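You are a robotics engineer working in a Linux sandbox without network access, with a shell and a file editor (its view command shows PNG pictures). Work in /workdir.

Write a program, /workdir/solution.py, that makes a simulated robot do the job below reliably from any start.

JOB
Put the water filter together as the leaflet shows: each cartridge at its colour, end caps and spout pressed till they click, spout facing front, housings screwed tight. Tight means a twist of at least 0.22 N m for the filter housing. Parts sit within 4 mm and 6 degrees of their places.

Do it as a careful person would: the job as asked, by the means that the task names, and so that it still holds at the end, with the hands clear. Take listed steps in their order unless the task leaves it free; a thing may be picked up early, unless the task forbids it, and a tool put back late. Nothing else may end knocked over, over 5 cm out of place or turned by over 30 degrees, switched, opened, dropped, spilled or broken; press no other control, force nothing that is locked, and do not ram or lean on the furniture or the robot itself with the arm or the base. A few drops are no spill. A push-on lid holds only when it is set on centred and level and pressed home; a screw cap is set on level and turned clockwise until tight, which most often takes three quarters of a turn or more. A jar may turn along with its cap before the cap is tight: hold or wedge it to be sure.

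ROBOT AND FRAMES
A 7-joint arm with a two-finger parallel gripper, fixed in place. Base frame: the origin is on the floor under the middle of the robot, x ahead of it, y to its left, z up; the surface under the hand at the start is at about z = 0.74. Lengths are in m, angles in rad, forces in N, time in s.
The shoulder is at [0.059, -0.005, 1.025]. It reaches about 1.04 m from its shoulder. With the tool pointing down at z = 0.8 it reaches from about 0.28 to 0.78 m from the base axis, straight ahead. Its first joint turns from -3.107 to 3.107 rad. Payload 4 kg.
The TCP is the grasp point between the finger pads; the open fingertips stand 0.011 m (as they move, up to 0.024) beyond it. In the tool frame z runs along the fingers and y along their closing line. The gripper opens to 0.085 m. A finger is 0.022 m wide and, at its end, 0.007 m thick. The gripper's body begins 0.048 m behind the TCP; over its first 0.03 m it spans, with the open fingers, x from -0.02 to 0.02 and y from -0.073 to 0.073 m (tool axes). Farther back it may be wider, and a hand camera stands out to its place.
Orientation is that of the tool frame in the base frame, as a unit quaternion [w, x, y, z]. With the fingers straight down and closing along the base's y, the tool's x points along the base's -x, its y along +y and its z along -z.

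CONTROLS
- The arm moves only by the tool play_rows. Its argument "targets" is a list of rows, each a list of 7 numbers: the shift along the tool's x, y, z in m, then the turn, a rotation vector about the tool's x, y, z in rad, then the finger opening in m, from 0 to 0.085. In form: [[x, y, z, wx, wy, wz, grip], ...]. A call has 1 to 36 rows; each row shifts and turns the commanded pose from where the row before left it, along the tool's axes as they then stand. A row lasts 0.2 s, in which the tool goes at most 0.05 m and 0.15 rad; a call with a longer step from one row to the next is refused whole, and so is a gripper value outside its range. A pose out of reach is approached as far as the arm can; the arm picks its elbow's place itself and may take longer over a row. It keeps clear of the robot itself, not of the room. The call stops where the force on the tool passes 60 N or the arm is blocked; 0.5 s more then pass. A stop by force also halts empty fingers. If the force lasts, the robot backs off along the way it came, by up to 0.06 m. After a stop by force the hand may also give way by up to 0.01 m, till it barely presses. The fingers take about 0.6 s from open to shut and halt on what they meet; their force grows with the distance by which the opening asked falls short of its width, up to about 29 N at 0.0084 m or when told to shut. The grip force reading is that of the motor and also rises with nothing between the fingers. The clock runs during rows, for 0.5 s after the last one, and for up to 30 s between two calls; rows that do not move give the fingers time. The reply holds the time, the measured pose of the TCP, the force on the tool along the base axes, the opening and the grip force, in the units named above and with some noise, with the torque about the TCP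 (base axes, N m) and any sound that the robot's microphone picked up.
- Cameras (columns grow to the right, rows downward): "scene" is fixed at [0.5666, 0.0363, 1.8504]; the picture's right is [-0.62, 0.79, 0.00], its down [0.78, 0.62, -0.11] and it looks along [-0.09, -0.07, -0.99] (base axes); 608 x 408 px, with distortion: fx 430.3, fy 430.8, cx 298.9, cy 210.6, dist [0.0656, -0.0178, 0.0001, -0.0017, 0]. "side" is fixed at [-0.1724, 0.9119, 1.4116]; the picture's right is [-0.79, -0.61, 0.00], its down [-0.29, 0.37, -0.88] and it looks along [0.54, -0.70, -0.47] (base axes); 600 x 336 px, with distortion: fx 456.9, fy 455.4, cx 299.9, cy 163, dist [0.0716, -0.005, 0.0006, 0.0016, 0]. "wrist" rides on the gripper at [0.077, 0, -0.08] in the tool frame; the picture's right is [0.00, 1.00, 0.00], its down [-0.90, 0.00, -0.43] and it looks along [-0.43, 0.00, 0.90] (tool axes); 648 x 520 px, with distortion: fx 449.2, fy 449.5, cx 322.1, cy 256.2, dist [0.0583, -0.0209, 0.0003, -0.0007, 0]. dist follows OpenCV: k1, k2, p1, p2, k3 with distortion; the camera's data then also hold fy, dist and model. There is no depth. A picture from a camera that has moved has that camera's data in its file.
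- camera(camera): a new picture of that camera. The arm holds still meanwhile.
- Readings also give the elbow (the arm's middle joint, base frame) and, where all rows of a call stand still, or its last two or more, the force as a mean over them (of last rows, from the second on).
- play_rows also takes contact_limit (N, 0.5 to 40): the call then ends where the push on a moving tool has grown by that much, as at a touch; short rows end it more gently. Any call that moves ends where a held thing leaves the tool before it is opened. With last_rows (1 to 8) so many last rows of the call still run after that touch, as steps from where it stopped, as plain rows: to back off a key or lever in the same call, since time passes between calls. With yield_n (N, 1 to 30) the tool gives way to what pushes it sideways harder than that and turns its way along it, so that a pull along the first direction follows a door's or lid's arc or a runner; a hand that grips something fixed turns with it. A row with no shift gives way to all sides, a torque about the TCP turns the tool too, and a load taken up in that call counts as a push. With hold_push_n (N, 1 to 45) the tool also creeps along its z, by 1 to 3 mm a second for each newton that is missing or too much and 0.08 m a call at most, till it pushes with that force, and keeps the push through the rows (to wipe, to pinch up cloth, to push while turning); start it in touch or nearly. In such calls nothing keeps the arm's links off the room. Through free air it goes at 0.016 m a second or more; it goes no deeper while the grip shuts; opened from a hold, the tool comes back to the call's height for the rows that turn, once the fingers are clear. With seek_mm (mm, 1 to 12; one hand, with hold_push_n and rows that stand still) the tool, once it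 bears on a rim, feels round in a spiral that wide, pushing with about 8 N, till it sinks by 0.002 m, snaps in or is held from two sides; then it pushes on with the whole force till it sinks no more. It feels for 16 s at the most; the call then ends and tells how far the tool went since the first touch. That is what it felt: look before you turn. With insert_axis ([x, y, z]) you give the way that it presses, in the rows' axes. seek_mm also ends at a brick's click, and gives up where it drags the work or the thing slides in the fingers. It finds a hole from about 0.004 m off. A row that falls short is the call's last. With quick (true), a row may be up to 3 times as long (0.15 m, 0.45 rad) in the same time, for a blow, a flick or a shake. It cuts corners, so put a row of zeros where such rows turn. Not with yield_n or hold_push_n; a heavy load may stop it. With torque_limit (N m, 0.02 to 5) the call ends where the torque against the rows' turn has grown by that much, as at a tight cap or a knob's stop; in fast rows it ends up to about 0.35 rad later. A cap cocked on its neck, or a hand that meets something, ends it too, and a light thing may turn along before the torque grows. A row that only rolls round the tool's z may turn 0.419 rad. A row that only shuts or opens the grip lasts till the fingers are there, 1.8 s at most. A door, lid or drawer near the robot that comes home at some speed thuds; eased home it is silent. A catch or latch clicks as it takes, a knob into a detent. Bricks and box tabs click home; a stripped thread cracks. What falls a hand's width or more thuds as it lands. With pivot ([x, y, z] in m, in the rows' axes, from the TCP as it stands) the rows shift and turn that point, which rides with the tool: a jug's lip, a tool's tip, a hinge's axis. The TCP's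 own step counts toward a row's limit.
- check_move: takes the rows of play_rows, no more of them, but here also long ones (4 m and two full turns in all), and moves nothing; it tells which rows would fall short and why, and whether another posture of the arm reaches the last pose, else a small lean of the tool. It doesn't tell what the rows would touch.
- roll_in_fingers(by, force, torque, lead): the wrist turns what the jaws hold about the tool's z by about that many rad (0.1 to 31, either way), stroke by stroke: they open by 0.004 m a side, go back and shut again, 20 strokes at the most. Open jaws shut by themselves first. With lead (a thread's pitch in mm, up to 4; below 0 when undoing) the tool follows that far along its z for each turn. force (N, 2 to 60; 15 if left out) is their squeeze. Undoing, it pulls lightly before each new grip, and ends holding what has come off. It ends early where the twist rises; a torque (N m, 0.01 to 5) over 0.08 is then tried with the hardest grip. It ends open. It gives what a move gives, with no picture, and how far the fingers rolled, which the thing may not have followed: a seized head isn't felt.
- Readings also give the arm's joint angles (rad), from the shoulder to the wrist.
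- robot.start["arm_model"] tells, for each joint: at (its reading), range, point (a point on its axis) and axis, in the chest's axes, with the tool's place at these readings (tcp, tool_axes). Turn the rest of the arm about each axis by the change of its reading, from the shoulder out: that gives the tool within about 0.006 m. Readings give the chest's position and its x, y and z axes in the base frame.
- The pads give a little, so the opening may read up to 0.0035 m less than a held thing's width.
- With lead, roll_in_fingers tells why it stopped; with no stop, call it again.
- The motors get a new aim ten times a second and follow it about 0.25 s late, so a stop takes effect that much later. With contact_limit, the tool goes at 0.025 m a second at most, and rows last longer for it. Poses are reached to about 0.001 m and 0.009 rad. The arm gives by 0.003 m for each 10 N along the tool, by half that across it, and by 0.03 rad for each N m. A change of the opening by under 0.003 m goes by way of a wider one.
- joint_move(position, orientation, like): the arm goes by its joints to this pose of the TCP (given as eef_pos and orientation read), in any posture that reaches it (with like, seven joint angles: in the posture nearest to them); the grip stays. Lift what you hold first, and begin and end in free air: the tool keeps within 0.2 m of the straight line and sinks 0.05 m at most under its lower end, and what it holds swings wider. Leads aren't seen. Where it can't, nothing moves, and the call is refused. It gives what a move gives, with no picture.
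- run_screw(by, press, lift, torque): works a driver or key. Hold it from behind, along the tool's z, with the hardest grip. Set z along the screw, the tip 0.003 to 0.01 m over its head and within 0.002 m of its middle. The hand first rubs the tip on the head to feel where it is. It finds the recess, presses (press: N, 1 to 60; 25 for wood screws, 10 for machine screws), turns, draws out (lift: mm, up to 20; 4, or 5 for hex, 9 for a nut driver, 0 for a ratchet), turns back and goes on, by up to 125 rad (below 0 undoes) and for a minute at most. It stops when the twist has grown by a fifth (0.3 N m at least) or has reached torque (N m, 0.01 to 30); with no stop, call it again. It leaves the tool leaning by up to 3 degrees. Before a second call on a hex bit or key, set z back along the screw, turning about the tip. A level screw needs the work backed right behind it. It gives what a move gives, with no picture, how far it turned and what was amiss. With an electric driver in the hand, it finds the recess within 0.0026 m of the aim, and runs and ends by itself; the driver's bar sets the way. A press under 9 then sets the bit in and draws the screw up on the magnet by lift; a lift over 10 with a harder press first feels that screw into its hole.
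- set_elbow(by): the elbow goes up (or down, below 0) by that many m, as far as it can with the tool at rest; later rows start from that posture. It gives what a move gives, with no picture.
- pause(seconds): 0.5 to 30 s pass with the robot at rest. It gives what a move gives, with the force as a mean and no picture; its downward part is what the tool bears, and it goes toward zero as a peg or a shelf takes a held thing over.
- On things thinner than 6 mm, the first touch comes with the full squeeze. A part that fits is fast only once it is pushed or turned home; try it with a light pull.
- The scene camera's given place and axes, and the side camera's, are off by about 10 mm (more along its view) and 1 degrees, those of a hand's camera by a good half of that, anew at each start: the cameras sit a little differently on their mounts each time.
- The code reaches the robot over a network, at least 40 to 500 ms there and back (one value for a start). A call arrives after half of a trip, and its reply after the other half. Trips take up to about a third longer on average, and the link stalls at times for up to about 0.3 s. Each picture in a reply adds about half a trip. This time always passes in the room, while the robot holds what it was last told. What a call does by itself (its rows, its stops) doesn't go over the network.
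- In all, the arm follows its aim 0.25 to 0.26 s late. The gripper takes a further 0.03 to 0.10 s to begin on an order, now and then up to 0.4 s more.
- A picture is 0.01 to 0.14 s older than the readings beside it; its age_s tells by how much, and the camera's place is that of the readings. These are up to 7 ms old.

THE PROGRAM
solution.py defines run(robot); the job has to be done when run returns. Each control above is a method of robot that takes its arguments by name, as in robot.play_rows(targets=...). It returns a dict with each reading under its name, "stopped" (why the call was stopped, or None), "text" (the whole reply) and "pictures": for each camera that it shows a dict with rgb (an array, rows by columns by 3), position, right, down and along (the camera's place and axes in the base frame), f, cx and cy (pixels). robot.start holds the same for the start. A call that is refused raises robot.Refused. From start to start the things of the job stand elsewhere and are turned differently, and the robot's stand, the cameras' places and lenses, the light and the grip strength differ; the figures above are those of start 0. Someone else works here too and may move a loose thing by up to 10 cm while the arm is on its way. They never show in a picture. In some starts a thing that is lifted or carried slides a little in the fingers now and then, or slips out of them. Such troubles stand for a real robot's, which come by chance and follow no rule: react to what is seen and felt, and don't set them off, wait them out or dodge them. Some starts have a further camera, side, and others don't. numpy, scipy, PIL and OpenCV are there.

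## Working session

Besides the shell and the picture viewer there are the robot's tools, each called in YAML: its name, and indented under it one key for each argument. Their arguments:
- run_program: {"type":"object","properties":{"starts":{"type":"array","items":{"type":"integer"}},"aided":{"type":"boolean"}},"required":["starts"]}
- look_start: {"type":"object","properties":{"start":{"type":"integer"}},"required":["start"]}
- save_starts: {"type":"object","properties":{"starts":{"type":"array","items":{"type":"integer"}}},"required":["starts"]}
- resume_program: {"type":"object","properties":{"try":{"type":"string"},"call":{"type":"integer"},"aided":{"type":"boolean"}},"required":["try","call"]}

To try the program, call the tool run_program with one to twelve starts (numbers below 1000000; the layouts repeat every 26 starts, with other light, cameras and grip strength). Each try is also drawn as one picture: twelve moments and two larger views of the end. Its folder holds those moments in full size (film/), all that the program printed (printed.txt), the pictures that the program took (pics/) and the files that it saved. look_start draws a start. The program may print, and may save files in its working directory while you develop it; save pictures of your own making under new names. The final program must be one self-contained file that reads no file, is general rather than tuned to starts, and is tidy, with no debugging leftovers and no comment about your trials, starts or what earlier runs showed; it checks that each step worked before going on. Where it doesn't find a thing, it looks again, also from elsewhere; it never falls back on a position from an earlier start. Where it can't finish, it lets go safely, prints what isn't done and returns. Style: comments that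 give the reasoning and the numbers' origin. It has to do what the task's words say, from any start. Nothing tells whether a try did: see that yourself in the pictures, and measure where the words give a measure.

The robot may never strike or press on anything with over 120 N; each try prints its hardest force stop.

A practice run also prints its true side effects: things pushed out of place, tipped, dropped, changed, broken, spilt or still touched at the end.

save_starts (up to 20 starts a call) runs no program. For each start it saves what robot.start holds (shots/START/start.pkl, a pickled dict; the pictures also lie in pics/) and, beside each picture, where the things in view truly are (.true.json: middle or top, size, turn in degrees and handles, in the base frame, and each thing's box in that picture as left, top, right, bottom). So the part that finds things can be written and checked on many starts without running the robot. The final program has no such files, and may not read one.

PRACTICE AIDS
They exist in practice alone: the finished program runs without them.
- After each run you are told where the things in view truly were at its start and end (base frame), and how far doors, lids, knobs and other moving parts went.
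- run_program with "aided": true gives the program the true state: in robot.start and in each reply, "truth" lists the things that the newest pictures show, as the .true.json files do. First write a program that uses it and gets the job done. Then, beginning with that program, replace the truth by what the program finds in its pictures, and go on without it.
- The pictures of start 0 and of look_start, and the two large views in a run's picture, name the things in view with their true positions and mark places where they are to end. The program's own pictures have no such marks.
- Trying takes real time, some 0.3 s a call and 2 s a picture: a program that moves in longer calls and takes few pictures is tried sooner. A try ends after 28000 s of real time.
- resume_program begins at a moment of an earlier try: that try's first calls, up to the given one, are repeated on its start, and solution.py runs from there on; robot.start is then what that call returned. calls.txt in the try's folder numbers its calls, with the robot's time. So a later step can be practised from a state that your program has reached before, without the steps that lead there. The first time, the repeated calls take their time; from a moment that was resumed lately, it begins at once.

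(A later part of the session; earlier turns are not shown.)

```bash
cd /workdir && ls && wc -l src/*.py && cat build.sh && cat exp.py exp_drop.py exp_sp.py
```

```text
build.sh
cal1.py
cal_cam.pkl
cal_eef.pkl
col1.py
col2.py
dev.py
e1.py
ex_lib.py
exp.py
exp_drop.py
exp_look.py
exp_look2.py
exp_sp.py
jj.py
lay.py
ld.py
lg.sh
lib.py
log.txt
meas.py
mont.py
ov.py
ov2.py
pics
prof.py
refine.py
rng.py
runs
s1.pkl
shots
slides.py
solution.py
sp1.py
sp2.py
sp3.py
sp4.py
src
src_018
src_019
st.py
start0
sub.py
sv.py
sv2.py
t1.py
t10.py
t11.py
t12.py
t13.py
t14.py
t15.py
t16.py
t17.py
t18.py
t19.py
t2.py
t20.py
t21.py
t22.py
t3.py
t4.py
t5.py
t6.py
t7.py
t8.py
t9.py
tf.py
tf2.py
tf3.py
tf4.py
tf5.py
tp.py
tp2.py
tr.py
tu.py
v
zoom.py
   132 src/a_geo.py
   127 src/b_parts.py
   426 src/c_see.py
   247 src/d_room.py
   136 src/e_arm.py
   335 src/f_bench.py
   155 src/g_find.py
   411 src/h_handle.py
   200 src/i_steps.py
  2169 total
#!/bin/bash
# build.sh [dev file]: lib.py = program; solution.py = program + optional dev tail
cd /workdir; cat src/[a-y]_*.py > lib.py; cp lib.py solution.py; [ -n "$1" ] && cat "$@" >> solution.py; python3 -c "import solution"
_run=run; _attempt=Job.attempt; _print=print
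def print(*a):
    log('>>>',*a); e=sys.exc_info()[1]
    if e is not None and not isinstance(e,Trouble):
        import traceback; t=traceback.format_exc(); log(t); _print('CRASH',[l[-90:] for l in t.split('\n') if 'File' in l][-2:])
    if not a[0].startswith('done'): _print('#%d'%_REC[0].n,*a)
def _att(self,name,step,*a):
    r=_attempt(self,name,step,*a); save(self,name); return r
Job.attempt=_att
_lr=Finder.look_round
def _look_round(self):
    if 'truth' in self.arm.reply:
        o=_REC[0].camera(camera='scene'); log('TRUTH',[(t['name'],t['centre'],t['tilt'],t['yaw']) for t in o['truth']])
    save(self,'look round'); _lr(self); log('STOCK',[_pp(p) for p in self.bench.parts]); save(self,'looked round')
Finder.look_round=_look_round
TRIES=4
def run(robot):
    _REC[0]=Rec(robot)
    try: _run(_REC[0])
    except Exception:
        import traceback; t=traceback.format_exc(); log(t); _print('CRASH',[l[:110] for l in t.split('\n') if 'File' in l or 'Error' in l][-4:])
    finally: dump()
# drop injection: the fingers open for a moment at a random row early in the carry, once a step
import random
_INJ=dict(rows=None,done=set(),step=None,rng=None); DROP_P=dict(gasket=.5,cartridge=.6,cap=.6,housing=.5,spout=1)
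_get=Rec.__getattr__
def _inj(s,name):
    f=_get(s,name)
    if name!='play_rows': return f
    def _f(**k):
        rows=k['targets']
        if _INJ['rows'] is None or len(k)>1 or rows[0][6]!=0: return f(**k)
        if _INJ['rows']>=len(rows): _INJ['rows']-=len(rows); return f(**k)
        n=_INJ['rows']; _INJ['rows']=None; rows=[list(r) for r in rows[:n+2]]
        for r in rows[n:]: r[6]=min(.085,_INJ['w']+.008)
        f(targets=rows); o=f(targets=[[0]*7]); o['stopped']='INJECTED drop'; return o
    return _f
Rec.__getattr__=_inj
_pick=Handler.pick
def _pk(self,kind,seats,lift):
    _pick(self,kind,seats,lift)
    if _INJ['rng'] is None: _INJ['rng']=random.Random(int(self.bench.base[0,3]*1000)//10+SEED)
    if _INJ['step'] not in _INJ['done'] and self.part:
        _INJ['done'].add(_INJ['step'])
        if _INJ['rng'].random()<DROP_P[kind.name.split()[-1]]: _INJ['rows']=_INJ['rng'].randint(1,20); _INJ['w']=self.arm.width
Handler.pick=_pk
_att0=Job.attempt
def _att1(self,name,step,*a):
    _INJ['step']=name; _INJ['rows']=None; return _att0(self,name,step,*a)
Job.attempt=_att1
_pr0=print
def print(*a):
    if 'INJECTED' in a[0]: log('>>>',*a)
    else: _pr0(*a)
SEED=0
def _run(robot):
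    job=Job(robot)
    if job.attempt('set out',job.set_out): job.attempt('spout',job.fit_spout)
    job.finish()
```

```bash
cd /workdir && cat src/a_geo.py src/b_parts.py
```

```text
"""Put the three-stage water filter together in the leaflet's order.

Gaskets round the necks, cartridges into the sockets at their colours, end caps on the
cartridges, housings screwed over them, and last the spout, facing the labelled side.

The fits leave about a millimetre of play, so all finding is done with the hand camera:
its mount is first calibrated on the filter base, and then the known outline of each part
is fitted to the pictures, before it is gripped, in the fingers, and once it is in place.
Lengths are in m, angles in rad, forces in N; a pose is a 4 x 4 matrix.
"""
import re
from contextlib import suppress
from dataclasses import dataclass
from functools import lru_cache
from itertools import takewhile
from typing import NamedTuple

import cv2
import numpy as np
from scipy import ndimage
from scipy.optimize import least_squares
from scipy.spatial.transform import Rotation

DEG = np.pi / 180
UP = np.array([0.0, 0.0, 1.0])


class Trouble(Exception):
    """A step did not work out; the text says what was seen or felt."""


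# ---------------------------------------------------------------- geometry

def rot(vector):
    return Rotation.from_rotvec(vector).as_matrix()


def rotvec(matrix):
    return Rotation.from_matrix(matrix).as_rotvec()


def rot_z(angle):
    c, s = np.cos(angle), np.sin(angle)
    return np.array([[c, -s, 0], [s, c, 0], [0, 0, 1.0]])


def pose(place=(0, 0, 0), axes=None):
    result = np.eye(4)
    result[:3, 3] = place
    if axes is not None:
        result[:3, :3] = axes
    return result


def inverse(frame):
    return pose(-frame[:3, :3].T @ frame[:3, 3], frame[:3, :3].T)


def carry(frame, points):
    """Points given in a frame, in the coordinates that the frame is given in."""
    return np.asarray(points) @ frame[:3, :3].T + frame[:3, 3]


def raised(frame, height):
    return pose(UP * height) @ frame


def turned(frame, point, turn):
    """A frame turned by a rotation vector about one of its own points, both in its own axes."""
    return frame @ pose(point, rot(turn)) @ pose(-np.asarray(point))


def turn_onto(a, b):
    """The least turn that takes one direction onto another."""
    axis = np.cross(a, b)
    return rot(unit(axis) * np.arctan2(np.linalg.norm(axis), a @ b))


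def heading(vector):
    return np.arctan2(vector[1], vector[0])


def lean(frame):
    """Angle between a frame's z and the vertical."""
    return np.arccos(np.clip(frame[2, 2], -1, 1))


def apart(a, b):
    """Level distance between two poses."""
    return np.linalg.norm(a[:2, 3] - b[:2, 3])


def separation(a, b):
    """Distance and angle between two poses."""
    return np.linalg.norm((b - a)[:3, 3]), np.linalg.norm(rotvec(a[:3, :3].T @ b[:3, :3]))


def unit(v):
    return v / np.maximum(np.linalg.norm(v, axis=-1, keepdims=True), 1e-12)


def wrap(angle):
    return (angle + np.pi) % (2 * np.pi) - np.pi


def ramp(x, zero, one):
    return np.clip((x - zero) / (one - zero), 0, 1)


def rings(profile, count=48):
    """Points of a turned shape, from its (radius, height) corners."""
    turn = np.arange(count) * 2 * np.pi / count
    return np.vstack([np.c_[r * np.cos(turn), r * np.sin(turn), np.full(count, z)] for r, z in profile])


def lattice(xs, ys, zs):
    return np.stack(np.meshgrid(xs, ys, zs, indexing="ij"), -1).reshape(-1, 3).astype(float)


def rounded_box(xs, ys, zs, radius):
    """Points along the edges of a box, about 20 mm apart."""
    inward, count = np.array([1, -1]), 2 + int(np.ptp(xs) / 0.02)
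    return np.vstack([border(*(xs + x * inward), *(ys + y * inward), level, count)
                      for x, y, z in radius * (1 - unit(lattice([0, 1, 2], [0, 1, 2], [0, 1, 2])[1:]))
                      for level in zs + z * inward])


def border(x0, x1, y0, y1, z, count):
    """Points along the four sides of a level rectangle."""
    return np.vstack([lattice(np.linspace(x0, x1, count), [y0, y1], [z]),
                      lattice([x0, x1], np.linspace(y0, y1, count)[1:-1], [z])])


# ---------------------------------------------------------------- the parts and the hand
# Sizes are the parts' own, measured on close pictures from several sides.

TABLE = 0.74                    # nominal; the calibration on the base measures it anew

# The base's frame lies on its top face at the middle socket: x towards the spout's port,
# and the labelled front towards -y.
PLATE_X, PLATE_Y, PLATE_THICK = (-0.138, 0.182), (-0.06, 0.06), 0.028
PLATE_ROUND = 0.0043            # the radius of its edges
SOCKET_X = {"white": -0.088, "black": 0.0, "green": 0.088}
NECK_RADIUS, NECK_HEIGHT = 0.023, 0.018
PORT_X, PORT_RADIUS, PORT_HEIGHT = 0.154, 0.012, 0.016
LABEL_Y, LABEL_HALF = -0.0445, (0.0274, 0.0084)
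THREAD_START, THREAD_PITCH = 0.0138, 0.003      # a housing set on its neck stands this high
DRAIN_RADIUS = 0.006            # the dark hole in each socket's floor

# The spout's frame lies under its collar, with the bow towards +x.
PEG_RADIUS, PEG_LENGTH, COLLAR_RADIUS, COLLAR_HEIGHT = 0.006, 0.018, 0.010, 0.028
TUBE_RADIUS, BOW_RADIUS, BOW_LEVEL, NOZZLE_LEVEL = 0.005, 0.030, 0.118, 0.102
BLOCK_X, BLOCK_Y, BLOCK_HEIGHT = (-0.03, 0.06), (-0.035, 0.035), 0.0235     # about its hole
LEAN_IN_BLOCK, LEAN_IN_PORT = 1.5 * DEG, 5 * DEG      # the bow's weight tips it as far as the peg's play allows

REST_HALF, REST_BOARD, REST_HEIGHT, REST_PITCH = (0.125, 0.035), 0.006, 0.016, 0.085
RAILS_HALF = 0.019              # each gasket lies on two rails that run across the rest
CARTRIDGE_BODY, CAP_BORE = 0.085, 0.0083
HOUSING_FOOT = ((0.0277, 0), (0.0276, 0.013))      # clear plastic joins this band to the top one
NIPPLE = ((0.008, CARTRIDGE_BODY), (0.008, 0.0905), (0.0067, 0.0926))

# The leaflet is an A3 sheet that leans back from its lower edge, towards +x, over a foot.
SHEET_HALF, SHEET_BACK, SHEET_HEIGHT, SHEET_FOOT = 0.21, 0.134, 0.265, 0.193


@dataclass(frozen=True, eq=False)
class Kind:
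    """A sort of part. Its frame lies at the middle of its foot, z along its axis."""
    name: str
    colour: str
    radius: float
    height: float
    profile: tuple              # what has that colour, as (radius, height) corners
    grip_width: float
    grip_level: float           # the height on the axis that is gripped ...
    grip_inset: float           # ... by the spot this far behind the fingertips
    tip_floor: float            # the fingertips stay above this height on the part
    side_holds: tuple           # where it can be taken once it has fallen over, as (height, width)


def cartridge(colour):
    body = ((0.016, 0), (0.0181, 0.002), (0.0181, 0.0835), (0.0171, CARTRIDGE_BODY))
    return Kind(colour + " cartridge", colour, 0.018, 0.093, body, 0.036, 0.067, 0.017, 0.002,
                ((0.045, 0.036), (0.068, 0.036), (0.022, 0.036)))


GASKET = Kind("gasket", "red", 0.029, 0.005,
              ((0.0282, -0.0003), (0.0288, 0.0005), (0.0288, 0.0052), (0.0282, 0.0055)),
              0.058, -0.005, 0.0, -0.005, ((0.0025, 0.058),))
CARTRIDGES = {colour: cartridge(colour) for colour in SOCKET_X}
CAP = Kind("end cap", "yellow", 0.014, 0.014, ((0.0141, 0), (0.0141, 0.0115), (0.0122, 0.014)),
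           0.028, 0.005, 0.003, 0.002, ((0.006, 0.028),))
HOUSING = Kind("housing", "blue", 0.028, 0.110,
               ((0.0273, 0.0871), (0.0273, 0.1062), (0.0242, 0.110)),
               0.0545, 0.098, 0.012, 0.002, ((0.055, 0.053), (0.097, 0.0545), (0.025, 0.053)))
SPOUT = Kind("spout", "chrome", COLLAR_RADIUS, BOW_LEVEL + BOW_RADIUS + TUBE_RADIUS,
             ((COLLAR_RADIUS, 0), (COLLAR_RADIUS, COLLAR_HEIGHT - 0.001), (COLLAR_RADIUS - 0.001, COLLAR_HEIGHT)),
             0.009, 0.141, 0.017, 0.002, ((0.016, 0.02), (0.07, 0.009)))


def bow(turns):
    """Points on the middle line of the spout's bow; the turn runs from the stem (0) to the nozzle (pi)."""
    turns = np.asarray(turns)
    return np.c_[BOW_RADIUS * (1 - np.cos(turns)), 0 * turns, BOW_LEVEL + BOW_RADIUS * np.sin(turns)]


def spout_line(step):
    """The middle line of the spout's tube, from the collar to the nozzle."""
    return np.vstack([lattice([0], [0], np.arange(COLLAR_HEIGHT + 0.004, BOW_LEVEL, step)),
                      bow(np.arange(0, np.pi, step / BOW_RADIUS)),
                      lattice([2 * BOW_RADIUS], [0], np.arange(BOW_LEVEL, NOZZLE_LEVEL, -step))])


def middle(kind):
    """About where a part's centre of mass lies."""
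    return np.array([0.017, 0, 0.07] if kind is SPOUT else [0, 0, kind.profile[-1][1] / 2])


@lru_cache(maxsize=None)
def skin(kind):
    """A few points on a part's surface, for working out clearances."""
    if kind is SPOUT:
        return np.vstack([rings([(COLLAR_RADIUS, z) for z in (0, COLLAR_HEIGHT)], 8), [[0, 0, -PEG_LENGTH]], spout_line(0.014)])
    return rings([(kind.radius, z) for z in np.linspace(0, kind.height, 2 + int(kind.height / 0.03))], 12)


# The hand camera's nominal seat in the tool frame; its axes are right, down and along.
CAMERA = pose([0.077, 0, -0.08], np.array([[0, 1, 0], [-0.90273, 0, -0.43020], [-0.43020, 0, 0.90273]]).T)
OPEN, PAD_HALF = 0.085, 0.011


def fingertip(opening):
    """How far the fingertips stand beyond the TCP: they swing on links (touched off on the table)."""
    return np.interp(opening, [0, 0.028, 0.04, 0.056, 0.07, OPEN], [0.0239, 0.0236, 0.0224, 0.0198, 0.0162, 0.0108])


def finger_pieces(opening):
    """The fingers as convex pieces in the tool frame: (half width in x, corners in y and z)."""
    y, tip = opening / 2, fingertip(opening)
    one = [(PAD_HALF, [(y, tip), (y + 0.0075, tip), (y + 0.0075, tip - 0.04), (y, tip - 0.04)]),
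           (PAD_HALF, [(y + 0.0075, tip - 0.007), (y + 0.013, tip - 0.012), (y + 0.014, tip - 0.04), (y + 0.0075, tip - 0.04)]),
           (0.02, [(y, tip - 0.042), (y + 0.014, tip - 0.04), (y + 0.031, tip - 0.05), (0.074, -0.08), (0.06, -0.11), (0, -0.11)])]
    return [(half, np.array(corners) * [side, 1]) for side in (1, -1) for half, corners in one]


@lru_cache(maxsize=64)
def hand_skin(opening):
    """Points on the hand, its camera and the wrist, in the tool frame."""
    points = []
    for half, corners in finger_pieces(opening):
        for a, b in zip(corners, np.roll(corners, -1, 0)):
            for y, z in np.linspace(a, b, 1 + int(np.linalg.norm(b - a) / 0.015), endpoint=False):
                points += [(x, y, z) for x in (-half, 0, half)]
    wrist = rings([(0.047, z) for z in np.linspace(-0.33, -0.085, 8)], 10)
    camera = lattice([0.04, 0.06, 0.08, 0.102], [-0.026, 0, 0.026], [-0.115, -0.068])
    wrist_camera = lattice([0.06, 0.095], [-0.05, -0.017, 0.017, 0.05], [-0.19, -0.14])
    palm = lattice([-0.02, 0, 0.02], [-0.015, 0, 0.015], [-0.048])
    return np.vstack([points, palm, wrist, camera, wrist_camera])
```

```bash
cd /workdir && cat src/c_see.py
```

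```text
# ---------------------------------------------------------------- pictures

def sample(image, pixels):
    pixels = np.asarray(pixels, np.float32)
    return cv2.remap(image, pixels[..., 0], pixels[..., 1], cv2.INTER_LINEAR, borderMode=cv2.BORDER_REPLICATE)


def wood_colour(rgb):
    """The table's colour in a picture, and the share of the picture that it takes."""
    pixels = rgb[::4, ::4].reshape(-1, 3)
    log = np.log(pixels + 4)
    warm = (log[:, 0] - log[:, 2] > 0.28) & (log[:, 0] - log[:, 1] < 0.55) & (log[:, 1] - log[:, 2] < 0.7)
    return (np.median(pixels[warm], 0) if warm.any() else np.median(pixels, 0)), warm.mean()


class View:
    """One picture of the hand camera, with its geometry and its colours."""

    WOOD = np.array([1.31, 1.0, 0.75], np.float32)      # the table's colour where white is white

    def __init__(self, picture, opening, mount, wood=None):
        self.rgb = np.asarray(picture["rgb"], np.float32)
        self.size = np.array(self.rgb.shape[1::-1])
        self.focal = np.array([picture["f"], picture.get("fy", picture["f"])])
        self.centre = np.array([picture["cx"], picture["cy"]])
        self.dist = np.asarray(picture.get("dist", np.zeros(5)), float)
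        axes = Rotation.from_matrix(np.array([picture["right"], picture["down"], picture["along"]]).T).as_matrix()
        self.given = pose(picture["position"], axes)
        # The given place follows the hand itself, more truly than the joint readings do.
        self.tool = self.given @ inverse(CAMERA)
        self.opening = opening
        self.set_mount(mount)
        # The table is the reference for the light: its hue from a wide view, its brightness from this one.
        own, share = wood_colour(self.rgb)
        self.wood = own if wood is None else wood * (own[1] / wood[1] if share > 0.15 else 1)
        self.maps = {}

    def set_mount(self, mount):
        self.camera = self.given @ pose(mount[:3], rot(mount[3:]))
        self.place = self.camera[:3, 3]

    def project(self, points):
        q = (np.asarray(points) - self.place) @ self.camera[:3, :3]
        depth = np.maximum(q[..., 2], 1e-3)
        # Far outside the picture the lens formula would fold points back in.
        x, y = np.clip(q[..., 0] / depth, -1.3, 1.3), np.clip(q[..., 1] / depth, -1.3, 1.3)
        k1, k2, p1, p2, k3 = self.dist
        r2 = x * x + y * y
        gain = 1 + r2 * (k1 + r2 * (k2 + r2 * k3))
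        u = x * gain + 2 * p1 * x * y + p2 * (r2 + 2 * x * x)
        v = y * gain + p1 * (r2 + 2 * y * y) + 2 * p2 * x * y
        return np.stack([u, v], -1) * self.focal + self.centre

    def before_lens(self, points):
        """Which points lie in the picture or not far outside it, where project() is true."""
        q = (points - self.place) @ self.camera[:3, :3]
        return abs(q[:, :2]).max(1) < 1.3 * q[:, 2]

    def pixels_per_metre(self, point):
        return self.focal[0] / np.linalg.norm(point - self.place)

    def colour(self, name):
        """How much each pixel is of the named colour, from 0 to 1."""
        if not self.maps:
            light = cv2.GaussianBlur(self.rgb, (0, 0), 0.7) * (self.WOOD / self.wood).astype(np.float32)
            log = np.log(light + 0.04)
            # Log ratios to green don't change in shade. They are: wood (0.26, -0.27), white and black
            # about (0, 0), red (0.9, -0.3), yellow (0.24, -1.45), green (-0.6, -0.43), blue (-0.5, 0.5).
            r, b, bright = log[..., 0] - log[..., 1], log[..., 2] - log[..., 1], light[..., 1]
            grey = ramp(b - r, -0.42, -0.24) * ramp(r, -0.32, -0.16)
            woody = ramp(np.hypot(r - 0.26, b + 0.32), 0.3, 0.16)
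            shade = np.log(self.rgb.mean(2) + 15)
            streaks = cv2.GaussianBlur(abs(cv2.GaussianBlur(shade, (0, 0), 0.7) - cv2.GaussianBlur(shade, (0, 0), 2.5)), (0, 0), 1.5)
            self.maps = {
                "red": ramp(r, 0.42, 0.68) * ramp(b, -0.9, -0.7),
                "yellow": ramp(b, -0.6, -1.0) * ramp(r, 0.7, 0.55),
                "green": ramp(r, -0.1, -0.4) * ramp(b, -0.08, -0.22),
                "blue": ramp(b - r, 0.3, 0.7) * ramp(b, 0.08, 0.22),
                "grey": grey,
                "chrome": grey * ramp(streaks, 0.015, 0.06),
                "glassy": ramp(b - r, -0.4, -0.2) * ramp(b, -0.25, -0.1),               # a housing, bands and all
                "white": grey * ramp(bright, 0.6, 0.9),
                "black": grey * ramp(bright, 0.95, 0.7),
                "wood": woody,
                "pale": woody * ramp(bright, 1.05, 1.35) * ramp(b + r, 0.0, -0.1),     # the block and the rest
                "dark": np.clip(1 - light[..., 0] / 2, 0, 1),                          # print on the white base
            }
            self.maps["near blue"] = cv2.dilate(ramp(b - r, 0.15, 0.45) * ramp(b, 0.0, 0.15), np.ones((5, 5), np.uint8))
        return self.maps[name]

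    def clear(self, blockers=()):
        """1 where neither the fingers nor the given convex bodies cover the picture, else 0."""
        mask = np.ones(self.rgb.shape[:2], np.uint8)
        fingers = [carry(self.tool, np.vstack([np.c_[np.full(len(c), x), c] for x in (-half, half)]))
                   for half, c in finger_pieces(self.opening)]
        for body in [*fingers, *blockers]:
            # Only what lies before the lens can be drawn.
            body = body[(body - self.place) @ self.camera[:3, 2] > 0.005]
            if len(body) > 2:
                cv2.fillConvexPoly(mask, cv2.convexHull(np.round(self.project(body)).astype(np.int32)), 0)
        return cv2.erode(mask, np.ones((7, 7), np.uint8), borderValue=0).astype(np.float32)


# ---------------------------------------------------------------- fitting outlines

class Piece(NamedTuple):
    """A convex body whose outline shows as the edge of a colour."""
    colour: str
    body: np.ndarray
    span: tuple = (-np.inf, np.inf)     # only the stretch between these heights counts
    facing: int = 0                     # a ring on an end face shows only from above (1) or from below (-1)
    tube: float = 0.0                   # if given, the body is the middle line of a tube of this radius


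def hull_marks(flat, body, least, most):
    """Evenly spaced points of a body that lie on the outline of its flat image, and the outward normals there."""
    a = cv2.convexHull(flat.astype(np.float32), returnPoints=False)[:, 0]
    b = np.roll(a, -1)
    side = flat[b] - flat[a]
    length = np.maximum(np.linalg.norm(side, axis=1), 1e-9)
    ends = np.r_[0, np.cumsum(length)]
    marks = np.arange(0, ends[-1], max(least, ends[-1] / most))
    k = np.searchsorted(ends, marks, "right") - 1
    share = ((marks - ends[k]) / length[k])[:, None]
    normals = unit(np.c_[side[k, 1], -side[k, 0]])
    normals *= np.sign(((flat[a[k]] - flat[a].mean(0)) * normals).sum(1))[:, None]
    return body[a[k]] * (1 - share) + body[b[k]] * share, normals


def silhouette(view, frame, piece):
    """Points of a piece that lie on its outline in a view, and the outline's outward normals."""
    body = piece.body
    sight = unit(carry(inverse(frame), view.place) - body)
    if piece.tube:
        side = piece.tube * unit(np.cross(np.gradient(body, axis=0), sight))
        points = np.vstack([body + side, body - side])
        return points, unit(view.project(carry(frame, points)) - view.project(carry(frame, np.vstack([body, body]))))
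    near = view.before_lens(carry(frame, body))
    body = body[near] if near.sum() > 2 else body
    points, normals = hull_marks(view.project(carry(frame, body)), body, 1.5, 150)
    kept = (piece.span[0] <= points[:, 2]) & (points[:, 2] <= piece.span[1])
    if piece.facing and piece.facing * sight[0, 2] < 0.2:
        kept[:] = False
    return points[kept], normals[kept]


def find_edges(view, colour, pixels, normals, reach):
    """Along each normal, the spot where the colour ends, and whether there is one within reach.

    The colour "any" stands for every change of light or hue: white on white and chrome have no other.
    """
    steps = np.arange(-reach - 4, reach + 4.01, 0.5)
    lines = pixels[:, None] + steps[None, :, None] * normals[:, None]
    light = sample(view.rgb, lines)
    if colour == "any":
        drop = 2 * np.linalg.norm(ndimage.gaussian_filter1d(np.log(light + 15), 2, order=1, axis=1), axis=2)
    else:
        drop = -2 * ndimage.gaussian_filter1d(sample(view.colour(colour), lines), 2, order=1, axis=1)
    best = (drop * (abs(steps) <= reach) * (1 - 0.4 * (steps / reach) ** 2)).argmax(1)
    # The colour maps are not linear in the light, so the exact spot is the raw picture's steepest change.
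    change = (ndimage.gaussian_filter1d(light, 1.2, order=1, axis=1) ** 2).sum(2)
    offset = steps[best]
    for _ in range(3):
        weight = change * np.exp(-0.5 * ((steps - offset[:, None]) / 1.2) ** 2) + 1e-12
        offset = (weight * steps).sum(1) / weight.sum(1)
    return pixels + offset[:, None] * normals, drop[np.arange(len(best)), best] > (0.05 if colour in ("dark", "any") else 0.1)


@dataclass
class Fit:
    pose: np.ndarray
    quality: float              # the share of the visible outline that lies on an edge
    seen: float                 # the share of the outline that is visible
    mount: np.ndarray = None


def fit_outlines(views, pieces, start, spread, reach=0.005, axes=np.eye(3), blockers=(), mount=None, pivot=(0, 0, 0)):
    """Move a part until its outlines lie on the pictures' edges.

    The pieces are given in the part's frame. spread holds the expected error of the
    start in three shifts and three turns about the given axes; 0 keeps one fixed. With mount, the
    camera's seat is fitted as well.
    """
    spread = np.r_[spread, [0.006] * 3 + [0.012] * 3 if mount is not None else [0] * 6]
    free = spread > 0

    def unpack(x):
        step = np.zeros(12)
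        step[free] = x * spread[free]
        if mount is not None:
            for view in views:
                view.set_mount(mount + step[6:])
        return pose(carry(start, pivot) + axes @ step[:3], rot(axes @ step[3:6]) @ start[:3, :3]) @ inverse(pose(pivot)), step[6:]

    def misfit(x):
        frame = unpack(x)[0]
        return np.concatenate([((view.project(carry(view.tool if on_hand else frame, points)) - edges) * normals).sum(1)
                               for view, on_hand, points, edges, normals in found] + [0.5 * x])

    x, frame = np.zeros(free.sum()), start
    masks = [view.clear(blockers) for view in views]
    widest = max(3.0, reach * max(view.pixels_per_metre(start[:3, 3]) for view in views))
    for pixels_reach in [*np.geomspace(widest, 2.5, 2 + int(np.log2(widest / 2.5) * 1.5)), 2.5]:
        found, visible, total = [], 0, 0
        for view, mask in zip(views, masks):
            # The pads pin the camera down at close range, once the rest has brought them within a few pixels.
            fingers = pad_pieces(view.opening) if mount is not None and pixels_reach < 8 else []
            for on_hand, piece in [(False, piece) for piece in pieces] + [(True, piece) for piece in fingers]:
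                place = view.tool if on_hand else frame
                points, normals = silhouette(view, place, piece)
                pixels = view.project(carry(place, points))
                shown = np.ones(len(points), bool) if on_hand or not len(points) else sample(mask, pixels[None])[0] > 0.5
                total, visible = total + len(points), visible + shown.sum()
                if shown.any():
                    edges, good = find_edges(view, piece.colour, pixels[shown], normals[shown], pixels_reach)
                    found.append((view, on_hand, points[shown][good], edges[good], normals[shown][good]))
        count = sum(len(entry[2]) for entry in found)
        if count < 12:
            return Fit(start, 0.0, visible / max(total, 1), mount)
        if free.any():
            x = least_squares(misfit, x, loss="cauchy", f_scale=max(0.4, pixels_reach / 4), max_nfev=20).x
        frame = unpack(x)[0]
    on_edge = (abs(misfit(x)[:count]) < 1.2).sum()
    return Fit(frame, on_edge / visible, visible / total, None if mount is None else mount + unpack(x)[1])


def pad_pieces(opening):
    """The last 25 mm of the two finger pads, with their chamfered tips, in the tool frame."""
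    tip, ys = fingertip(opening), opening / 2 + np.array([0, 0.0066])
    pad = np.vstack([lattice([-x, x], ys, [tip - z]) for x, z in ((PAD_HALF, 0.03), (PAD_HALF, 0.0033), (PAD_HALF - 0.0029, 0))])
    return [Piece("any", pad * [1, side, 1], (tip - 0.025, np.inf)) for side in (1, -1)]


@lru_cache(maxsize=None)
def part_pieces(kind, tumbled=False):
    """A part's coloured outline, and further ones that hold where gloss or a like background spoils the first.

    For a part that may lie any way round, they also tell one end from the other.
    """
    outline = Piece("any" if kind.colour == "white" else kind.colour, rings(kind.profile))
    top = Piece("any", rings(kind.profile[-1:]), facing=1)
    if kind is GASKET:
        return [outline]
    if kind is CAP:
        return [outline, top, Piece("any", rings([(CAP_BORE, 0)]), facing=-1)]
    if kind is HOUSING and tumbled:
        return [outline, top, Piece("blue", rings(HOUSING_FOOT))]
    if kind is HOUSING:
        return [outline, top, Piece("any", rings(HOUSING_FOOT + kind.profile[-1:]), (-np.inf, HOUSING_FOOT[-1][1] + 0.001))]
    if kind is SPOUT:
        peg = Piece("chrome", rings([(PEG_RADIUS, -PEG_LENGTH), (PEG_RADIUS, 0)]), (-np.inf, -0.001))
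        return [outline, peg, Piece("chrome", spout_line(0.002), tube=TUBE_RADIUS)]
    return [outline, Piece("any", rings(NIPPLE))]


@lru_cache(maxsize=None)
def base_pieces(drains):
    """The base's outline, its two dark labels and, while the sockets are empty, their drain holes."""
    pieces = [Piece("grey", rounded_box(PLATE_X, PLATE_Y, (-PLATE_THICK, 0), PLATE_ROUND))]
    for colour in ("black", "green"):
        pieces.append(Piece("dark", lattice(SOCKET_X[colour] + np.array([-1, 1]) * LABEL_HALF[0],
                                            LABEL_Y + np.array([-1, 1]) * LABEL_HALF[1], [0])))
    if drains:
        pieces += [Piece("dark", rings([(DRAIN_RADIUS, 0.0003)], 24) + [at, 0, 0]) for at in SOCKET_X.values()]
    return pieces


COLLAR_TOP = Piece("grey", rings([(COLLAR_RADIUS, COLLAR_HEIGHT)]))
BLOCK_PIECES = [Piece("any", rounded_box(BLOCK_X, BLOCK_Y, (0, BLOCK_HEIGHT), 0.002))]


# ---------------------------------------------------------------- searching the table

WHOLE_TABLE = (0.1, 1.2), (-0.85, 0.85)


def square(place, half):
    return [(c - half, c + half) for c in place[:2]]


def search(views, probes, level, yaws=(0.0,), area=WHOLE_TABLE, blockers=(), count=1, gap=0.03):
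    """The best places for a pattern that stands at the given height, as (score, pose).

    probes are (colour, weight, points): the colour should show at those points of the pattern, or,
    with a weight below 0, should not. Each probe scores its weight times a mean from -0.5 to 0.5.
    """
    (x0, x1), (y0, y1) = area
    cell = 0.004 if x1 - x0 > 0.3 else 0.003
    xs, ys = np.arange(x0, x1, cell), np.arange(y0, y1, cell)
    margin = int(max(np.linalg.norm(points[:, :2], axis=1).max() for _, _, points in probes) / cell) + 2
    masks = [view.clear(blockers) for view in views]
    layers = {}
    for z in {z for _, _, points in probes for z in points[:, 2]}:
        grid = lattice(xs, ys, [level + z]).reshape(len(xs), len(ys), 3)
        pixels = [view.project(grid) for view in views]
        shown = [sample(mask, p) for mask, p in zip(masks, pixels)]
        for colour in {colour for colour, _, points in probes if z in points[:, 2]}:
            layer = sum(s * (sample(view.colour(colour), p) - 0.5) for view, p, s in zip(views, pixels, shown))
            layers[colour, z] = np.pad(layer / np.maximum(sum(shown), 1), margin)
    best, best_yaw = np.full((len(xs), len(ys)), -np.inf, np.float32), np.zeros((len(xs), len(ys)))
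    for yaw in yaws:
        score = np.zeros_like(best)
        for colour, weight, points in probes:
            part = np.zeros_like(best)
            for (i, j), z in zip(np.round((points @ rot_z(yaw).T)[:, :2] / cell).astype(int) + margin, points[:, 2]):
                part += layers[colour, z][i:i + len(xs), j:j + len(ys)]
            score += part * (weight / len(points))
        best_yaw[score > best] = yaw
        best = np.maximum(best, score)
    results = []
    for _ in range(count):
        i, j = np.unravel_index(best.argmax(), best.shape)
        results.append((float(best[i, j]), pose([xs[i], ys[j], level], rot_z(best_yaw[i, j]))))
        best[np.hypot(xs[:, None] - xs[i], ys[None] - ys[j]) < gap] = -np.inf
    return results


@lru_cache(maxsize=None)
def part_probes(kind):
    """A standing round part: its colour inside its outline, and not just outside."""
    r, top = kind.radius, kind.profile[-1][1]
    if kind is GASKET:
        return [("red", 1, rings([(0.0265, 0.004)], 16)), ("red", -1, rings([(0.017, 0.004), (0.037, 0.004)], 8))]
    if kind is HOUSING:
        return [("glassy", 0.7, rings([(0.02, z) for z in (0.005, 0.055, 0.107)], 8)),
                ("near blue", 0.6, rings([(0.026, 0.107), (0.0265, 0.095)], 12)),
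                ("glassy", -0.7, rings([(r + 0.008, 0.107), (r + 0.008, 0.005)], 10))]
    return [(kind.colour, 1, rings([(0.75 * r, top * share) for share in (0.05, 0.5, 0.95)], 8)),
            (kind.colour, -1, rings([(r + 0.008, 0.0), (r + 0.008, top)], 10))]


@lru_cache(maxsize=None)
def tumbled_probes(kind, pitch, roll=0):
    """Probes for a part that is rolled about its axis and then tipped towards +x (degrees), and its pose among them.

    Its middle is over the origin and its lowest point at height 0. The heights are rounded, so that probes share their layers.
    """
    axes = rot([0, pitch * DEG, 0]) @ rot_z(roll * DEG)
    frame = pose(-axes @ middle(kind), axes)
    frame = raised(frame, -carry(frame, skin(kind))[:, 2].min())
    if kind is SPOUT:
        line = carry(frame, np.vstack([lattice([0], [0], [0.005, 0.012, 0.02]), spout_line(0.012)]))
        side = unit(np.cross(np.gradient(line, axis=0), UP)) * np.where(np.arange(len(line)) < 4, 0.016, 0.009)[:, None]
        probes = [("chrome", 1, line), ("chrome", -1, np.vstack([line + side, line - side]))]
    else:
        inside = [(colour, weight, carry(frame, points)) for colour, weight, points in part_probes(kind) if weight > 0]
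        body = carry(frame, rings([(kind.radius, 0), (kind.radius, kind.profile[-1][1])], 24))
        edge, normals = hull_marks(body[:, :2] * 1000, body, 0, 20)
        outside = edge + 0.007 * np.c_[normals, np.zeros(len(edge))]
        if kind is GASKET:
            outside = np.vstack([outside, carry(frame, rings([(0.012, 0.003)], 8))])
        probes = inside + [(inside[0][0], -inside[0][1], outside)]
    return [(colour, weight, np.c_[points[:, :2], np.round(points[:, 2] / 0.004) * 0.004]) for colour, weight, points in probes], frame


def search_tumbled(views, kind, levels, attitudes, area, blockers, count=1):
    """The best poses of a part that lies or leans in one of these attitudes, as (score, pose)."""
    found = []
    for attitude in attitudes:
        probes, frame = tumbled_probes(kind, *attitude)
        yaws = np.arange(0, 360, 6 if kind is SPOUT else 15) * DEG if attitude[0] else (0.0,)
        for level in levels:
            found += [(score, place @ frame) for score, place in search(views, probes, level, yaws, area, blockers, count)]
    return sorted(found, key=lambda entry: -entry[0])


def band_score(views, frame):
    """How well a housing's wall is blue and clear where it should be: its top band is 10 mm wider than its foot band."""
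    marks = np.array([(-0.005, -1), (0.007, 1), (0.018, -2), (0.082, -1), (0.092, 2), (0.102, 1)])
    score = 0
    for view in views:
        wall = unit(carry(inverse(frame), view.place) * [1, 1, 0]) * HOUSING.radius + marks[:, :1] * UP
        score += sample(view.colour("blue"), view.project(carry(frame, wall))[None])[0] @ marks[:, 1] / 4
    return score / len(views)


def bow_score(views, frame):
    """How well chrome shows along a standing spout's bow, and not beside it."""
    back, side = bow(np.arange(30, 151, 15) * DEG) + UP * 0.002, np.array([0, 0.011, 0])
    score = 0
    for view in views:
        for weight, points in ((1, back), (-1, np.vstack([back + side, back - side]))):
            score += weight * sample(view.colour("chrome"), view.project(carry(frame, points))[None]).mean()
    return score / len(views)


def base_probes():
    (x0, x1), (y0, y1) = PLATE_X, PLATE_Y
    return [("white", 1, border(x0 + 0.006, x1 - 0.006, y0 + 0.004, y1 - 0.004, 0, 8)),
            ("white", -1, border(x0 - 0.012, x1 + 0.012, y0 - 0.012, y1 + 0.012, 0, 8)),
            ("green", 0.3, lattice(SOCKET_X["green"] + np.array([-0.018, 0, 0.018]), [LABEL_Y], [0])),
            ("black", 0.3, lattice([-0.018, 0, 0.018], [LABEL_Y], [0]))]


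def leaflet_probes():
    slope = SHEET_BACK / SHEET_HEIGHT

    def sheet(ys, heights):
        return np.array([(z * slope, y, z) for y in ys for z in heights])

    across, sides = np.linspace(-0.2, 0.2, 7), np.array([-1, 1])
    return [("white", 0.5, sheet(across, [0.008, 0.12, 0.25])),
            ("wood", 0.5, lattice([-0.012], across, [0.0])),
            ("white", 0.5, sheet(sides * (SHEET_HALF - 0.008), [0.008, 0.06, 0.12])),
            ("white", -0.5, sheet(sides * (SHEET_HALF + 0.012), [0.008, 0.06, 0.12]))]


def block_probes():
    (x0, x1), (y0, y1) = BLOCK_X, BLOCK_Y
    return [("pale", 1, border(x0 + 0.005, x1 - 0.005, y0 + 0.005, y1 - 0.005, BLOCK_HEIGHT, 5)),
            ("pale", -1, border(x0 - 0.008, x1 + 0.008, y0 - 0.008, y1 + 0.008, BLOCK_HEIGHT, 5))]


def spout_probes():
    """Chrome shows grey only where it faces up: along the bow's back and on the collar's shoulder."""
    back = np.round(bow(np.array([45, 65, 90, 115, 135]) * DEG) + [0.003, 0, 0.002], 3)
    return [("grey", 1, back), ("grey", -1, np.vstack([back + [0, 0.011, 0], back - [0, 0.011, 0]])),
            ("grey", 0.6, rings([(0.0075, COLLAR_HEIGHT)], 8)), ("grey", -0.3, rings([(0.017, COLLAR_HEIGHT)], 8))]


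def rest_probes():
    x, y = REST_HALF
    return [("pale", 1, border(0.004 - x, x - 0.004, 0.004 - y, y - 0.004, REST_BOARD, 9)),
            ("pale", -1, border(-x - 0.008, x + 0.008, -y - 0.008, y + 0.008, REST_BOARD, 9)),
            ("red", 0.5, np.vstack([rings([(0.0265, REST_HEIGHT + 0.004)], 8) + [i * REST_PITCH, 0, 0] for i in (-1, 0, 1)]))]
```

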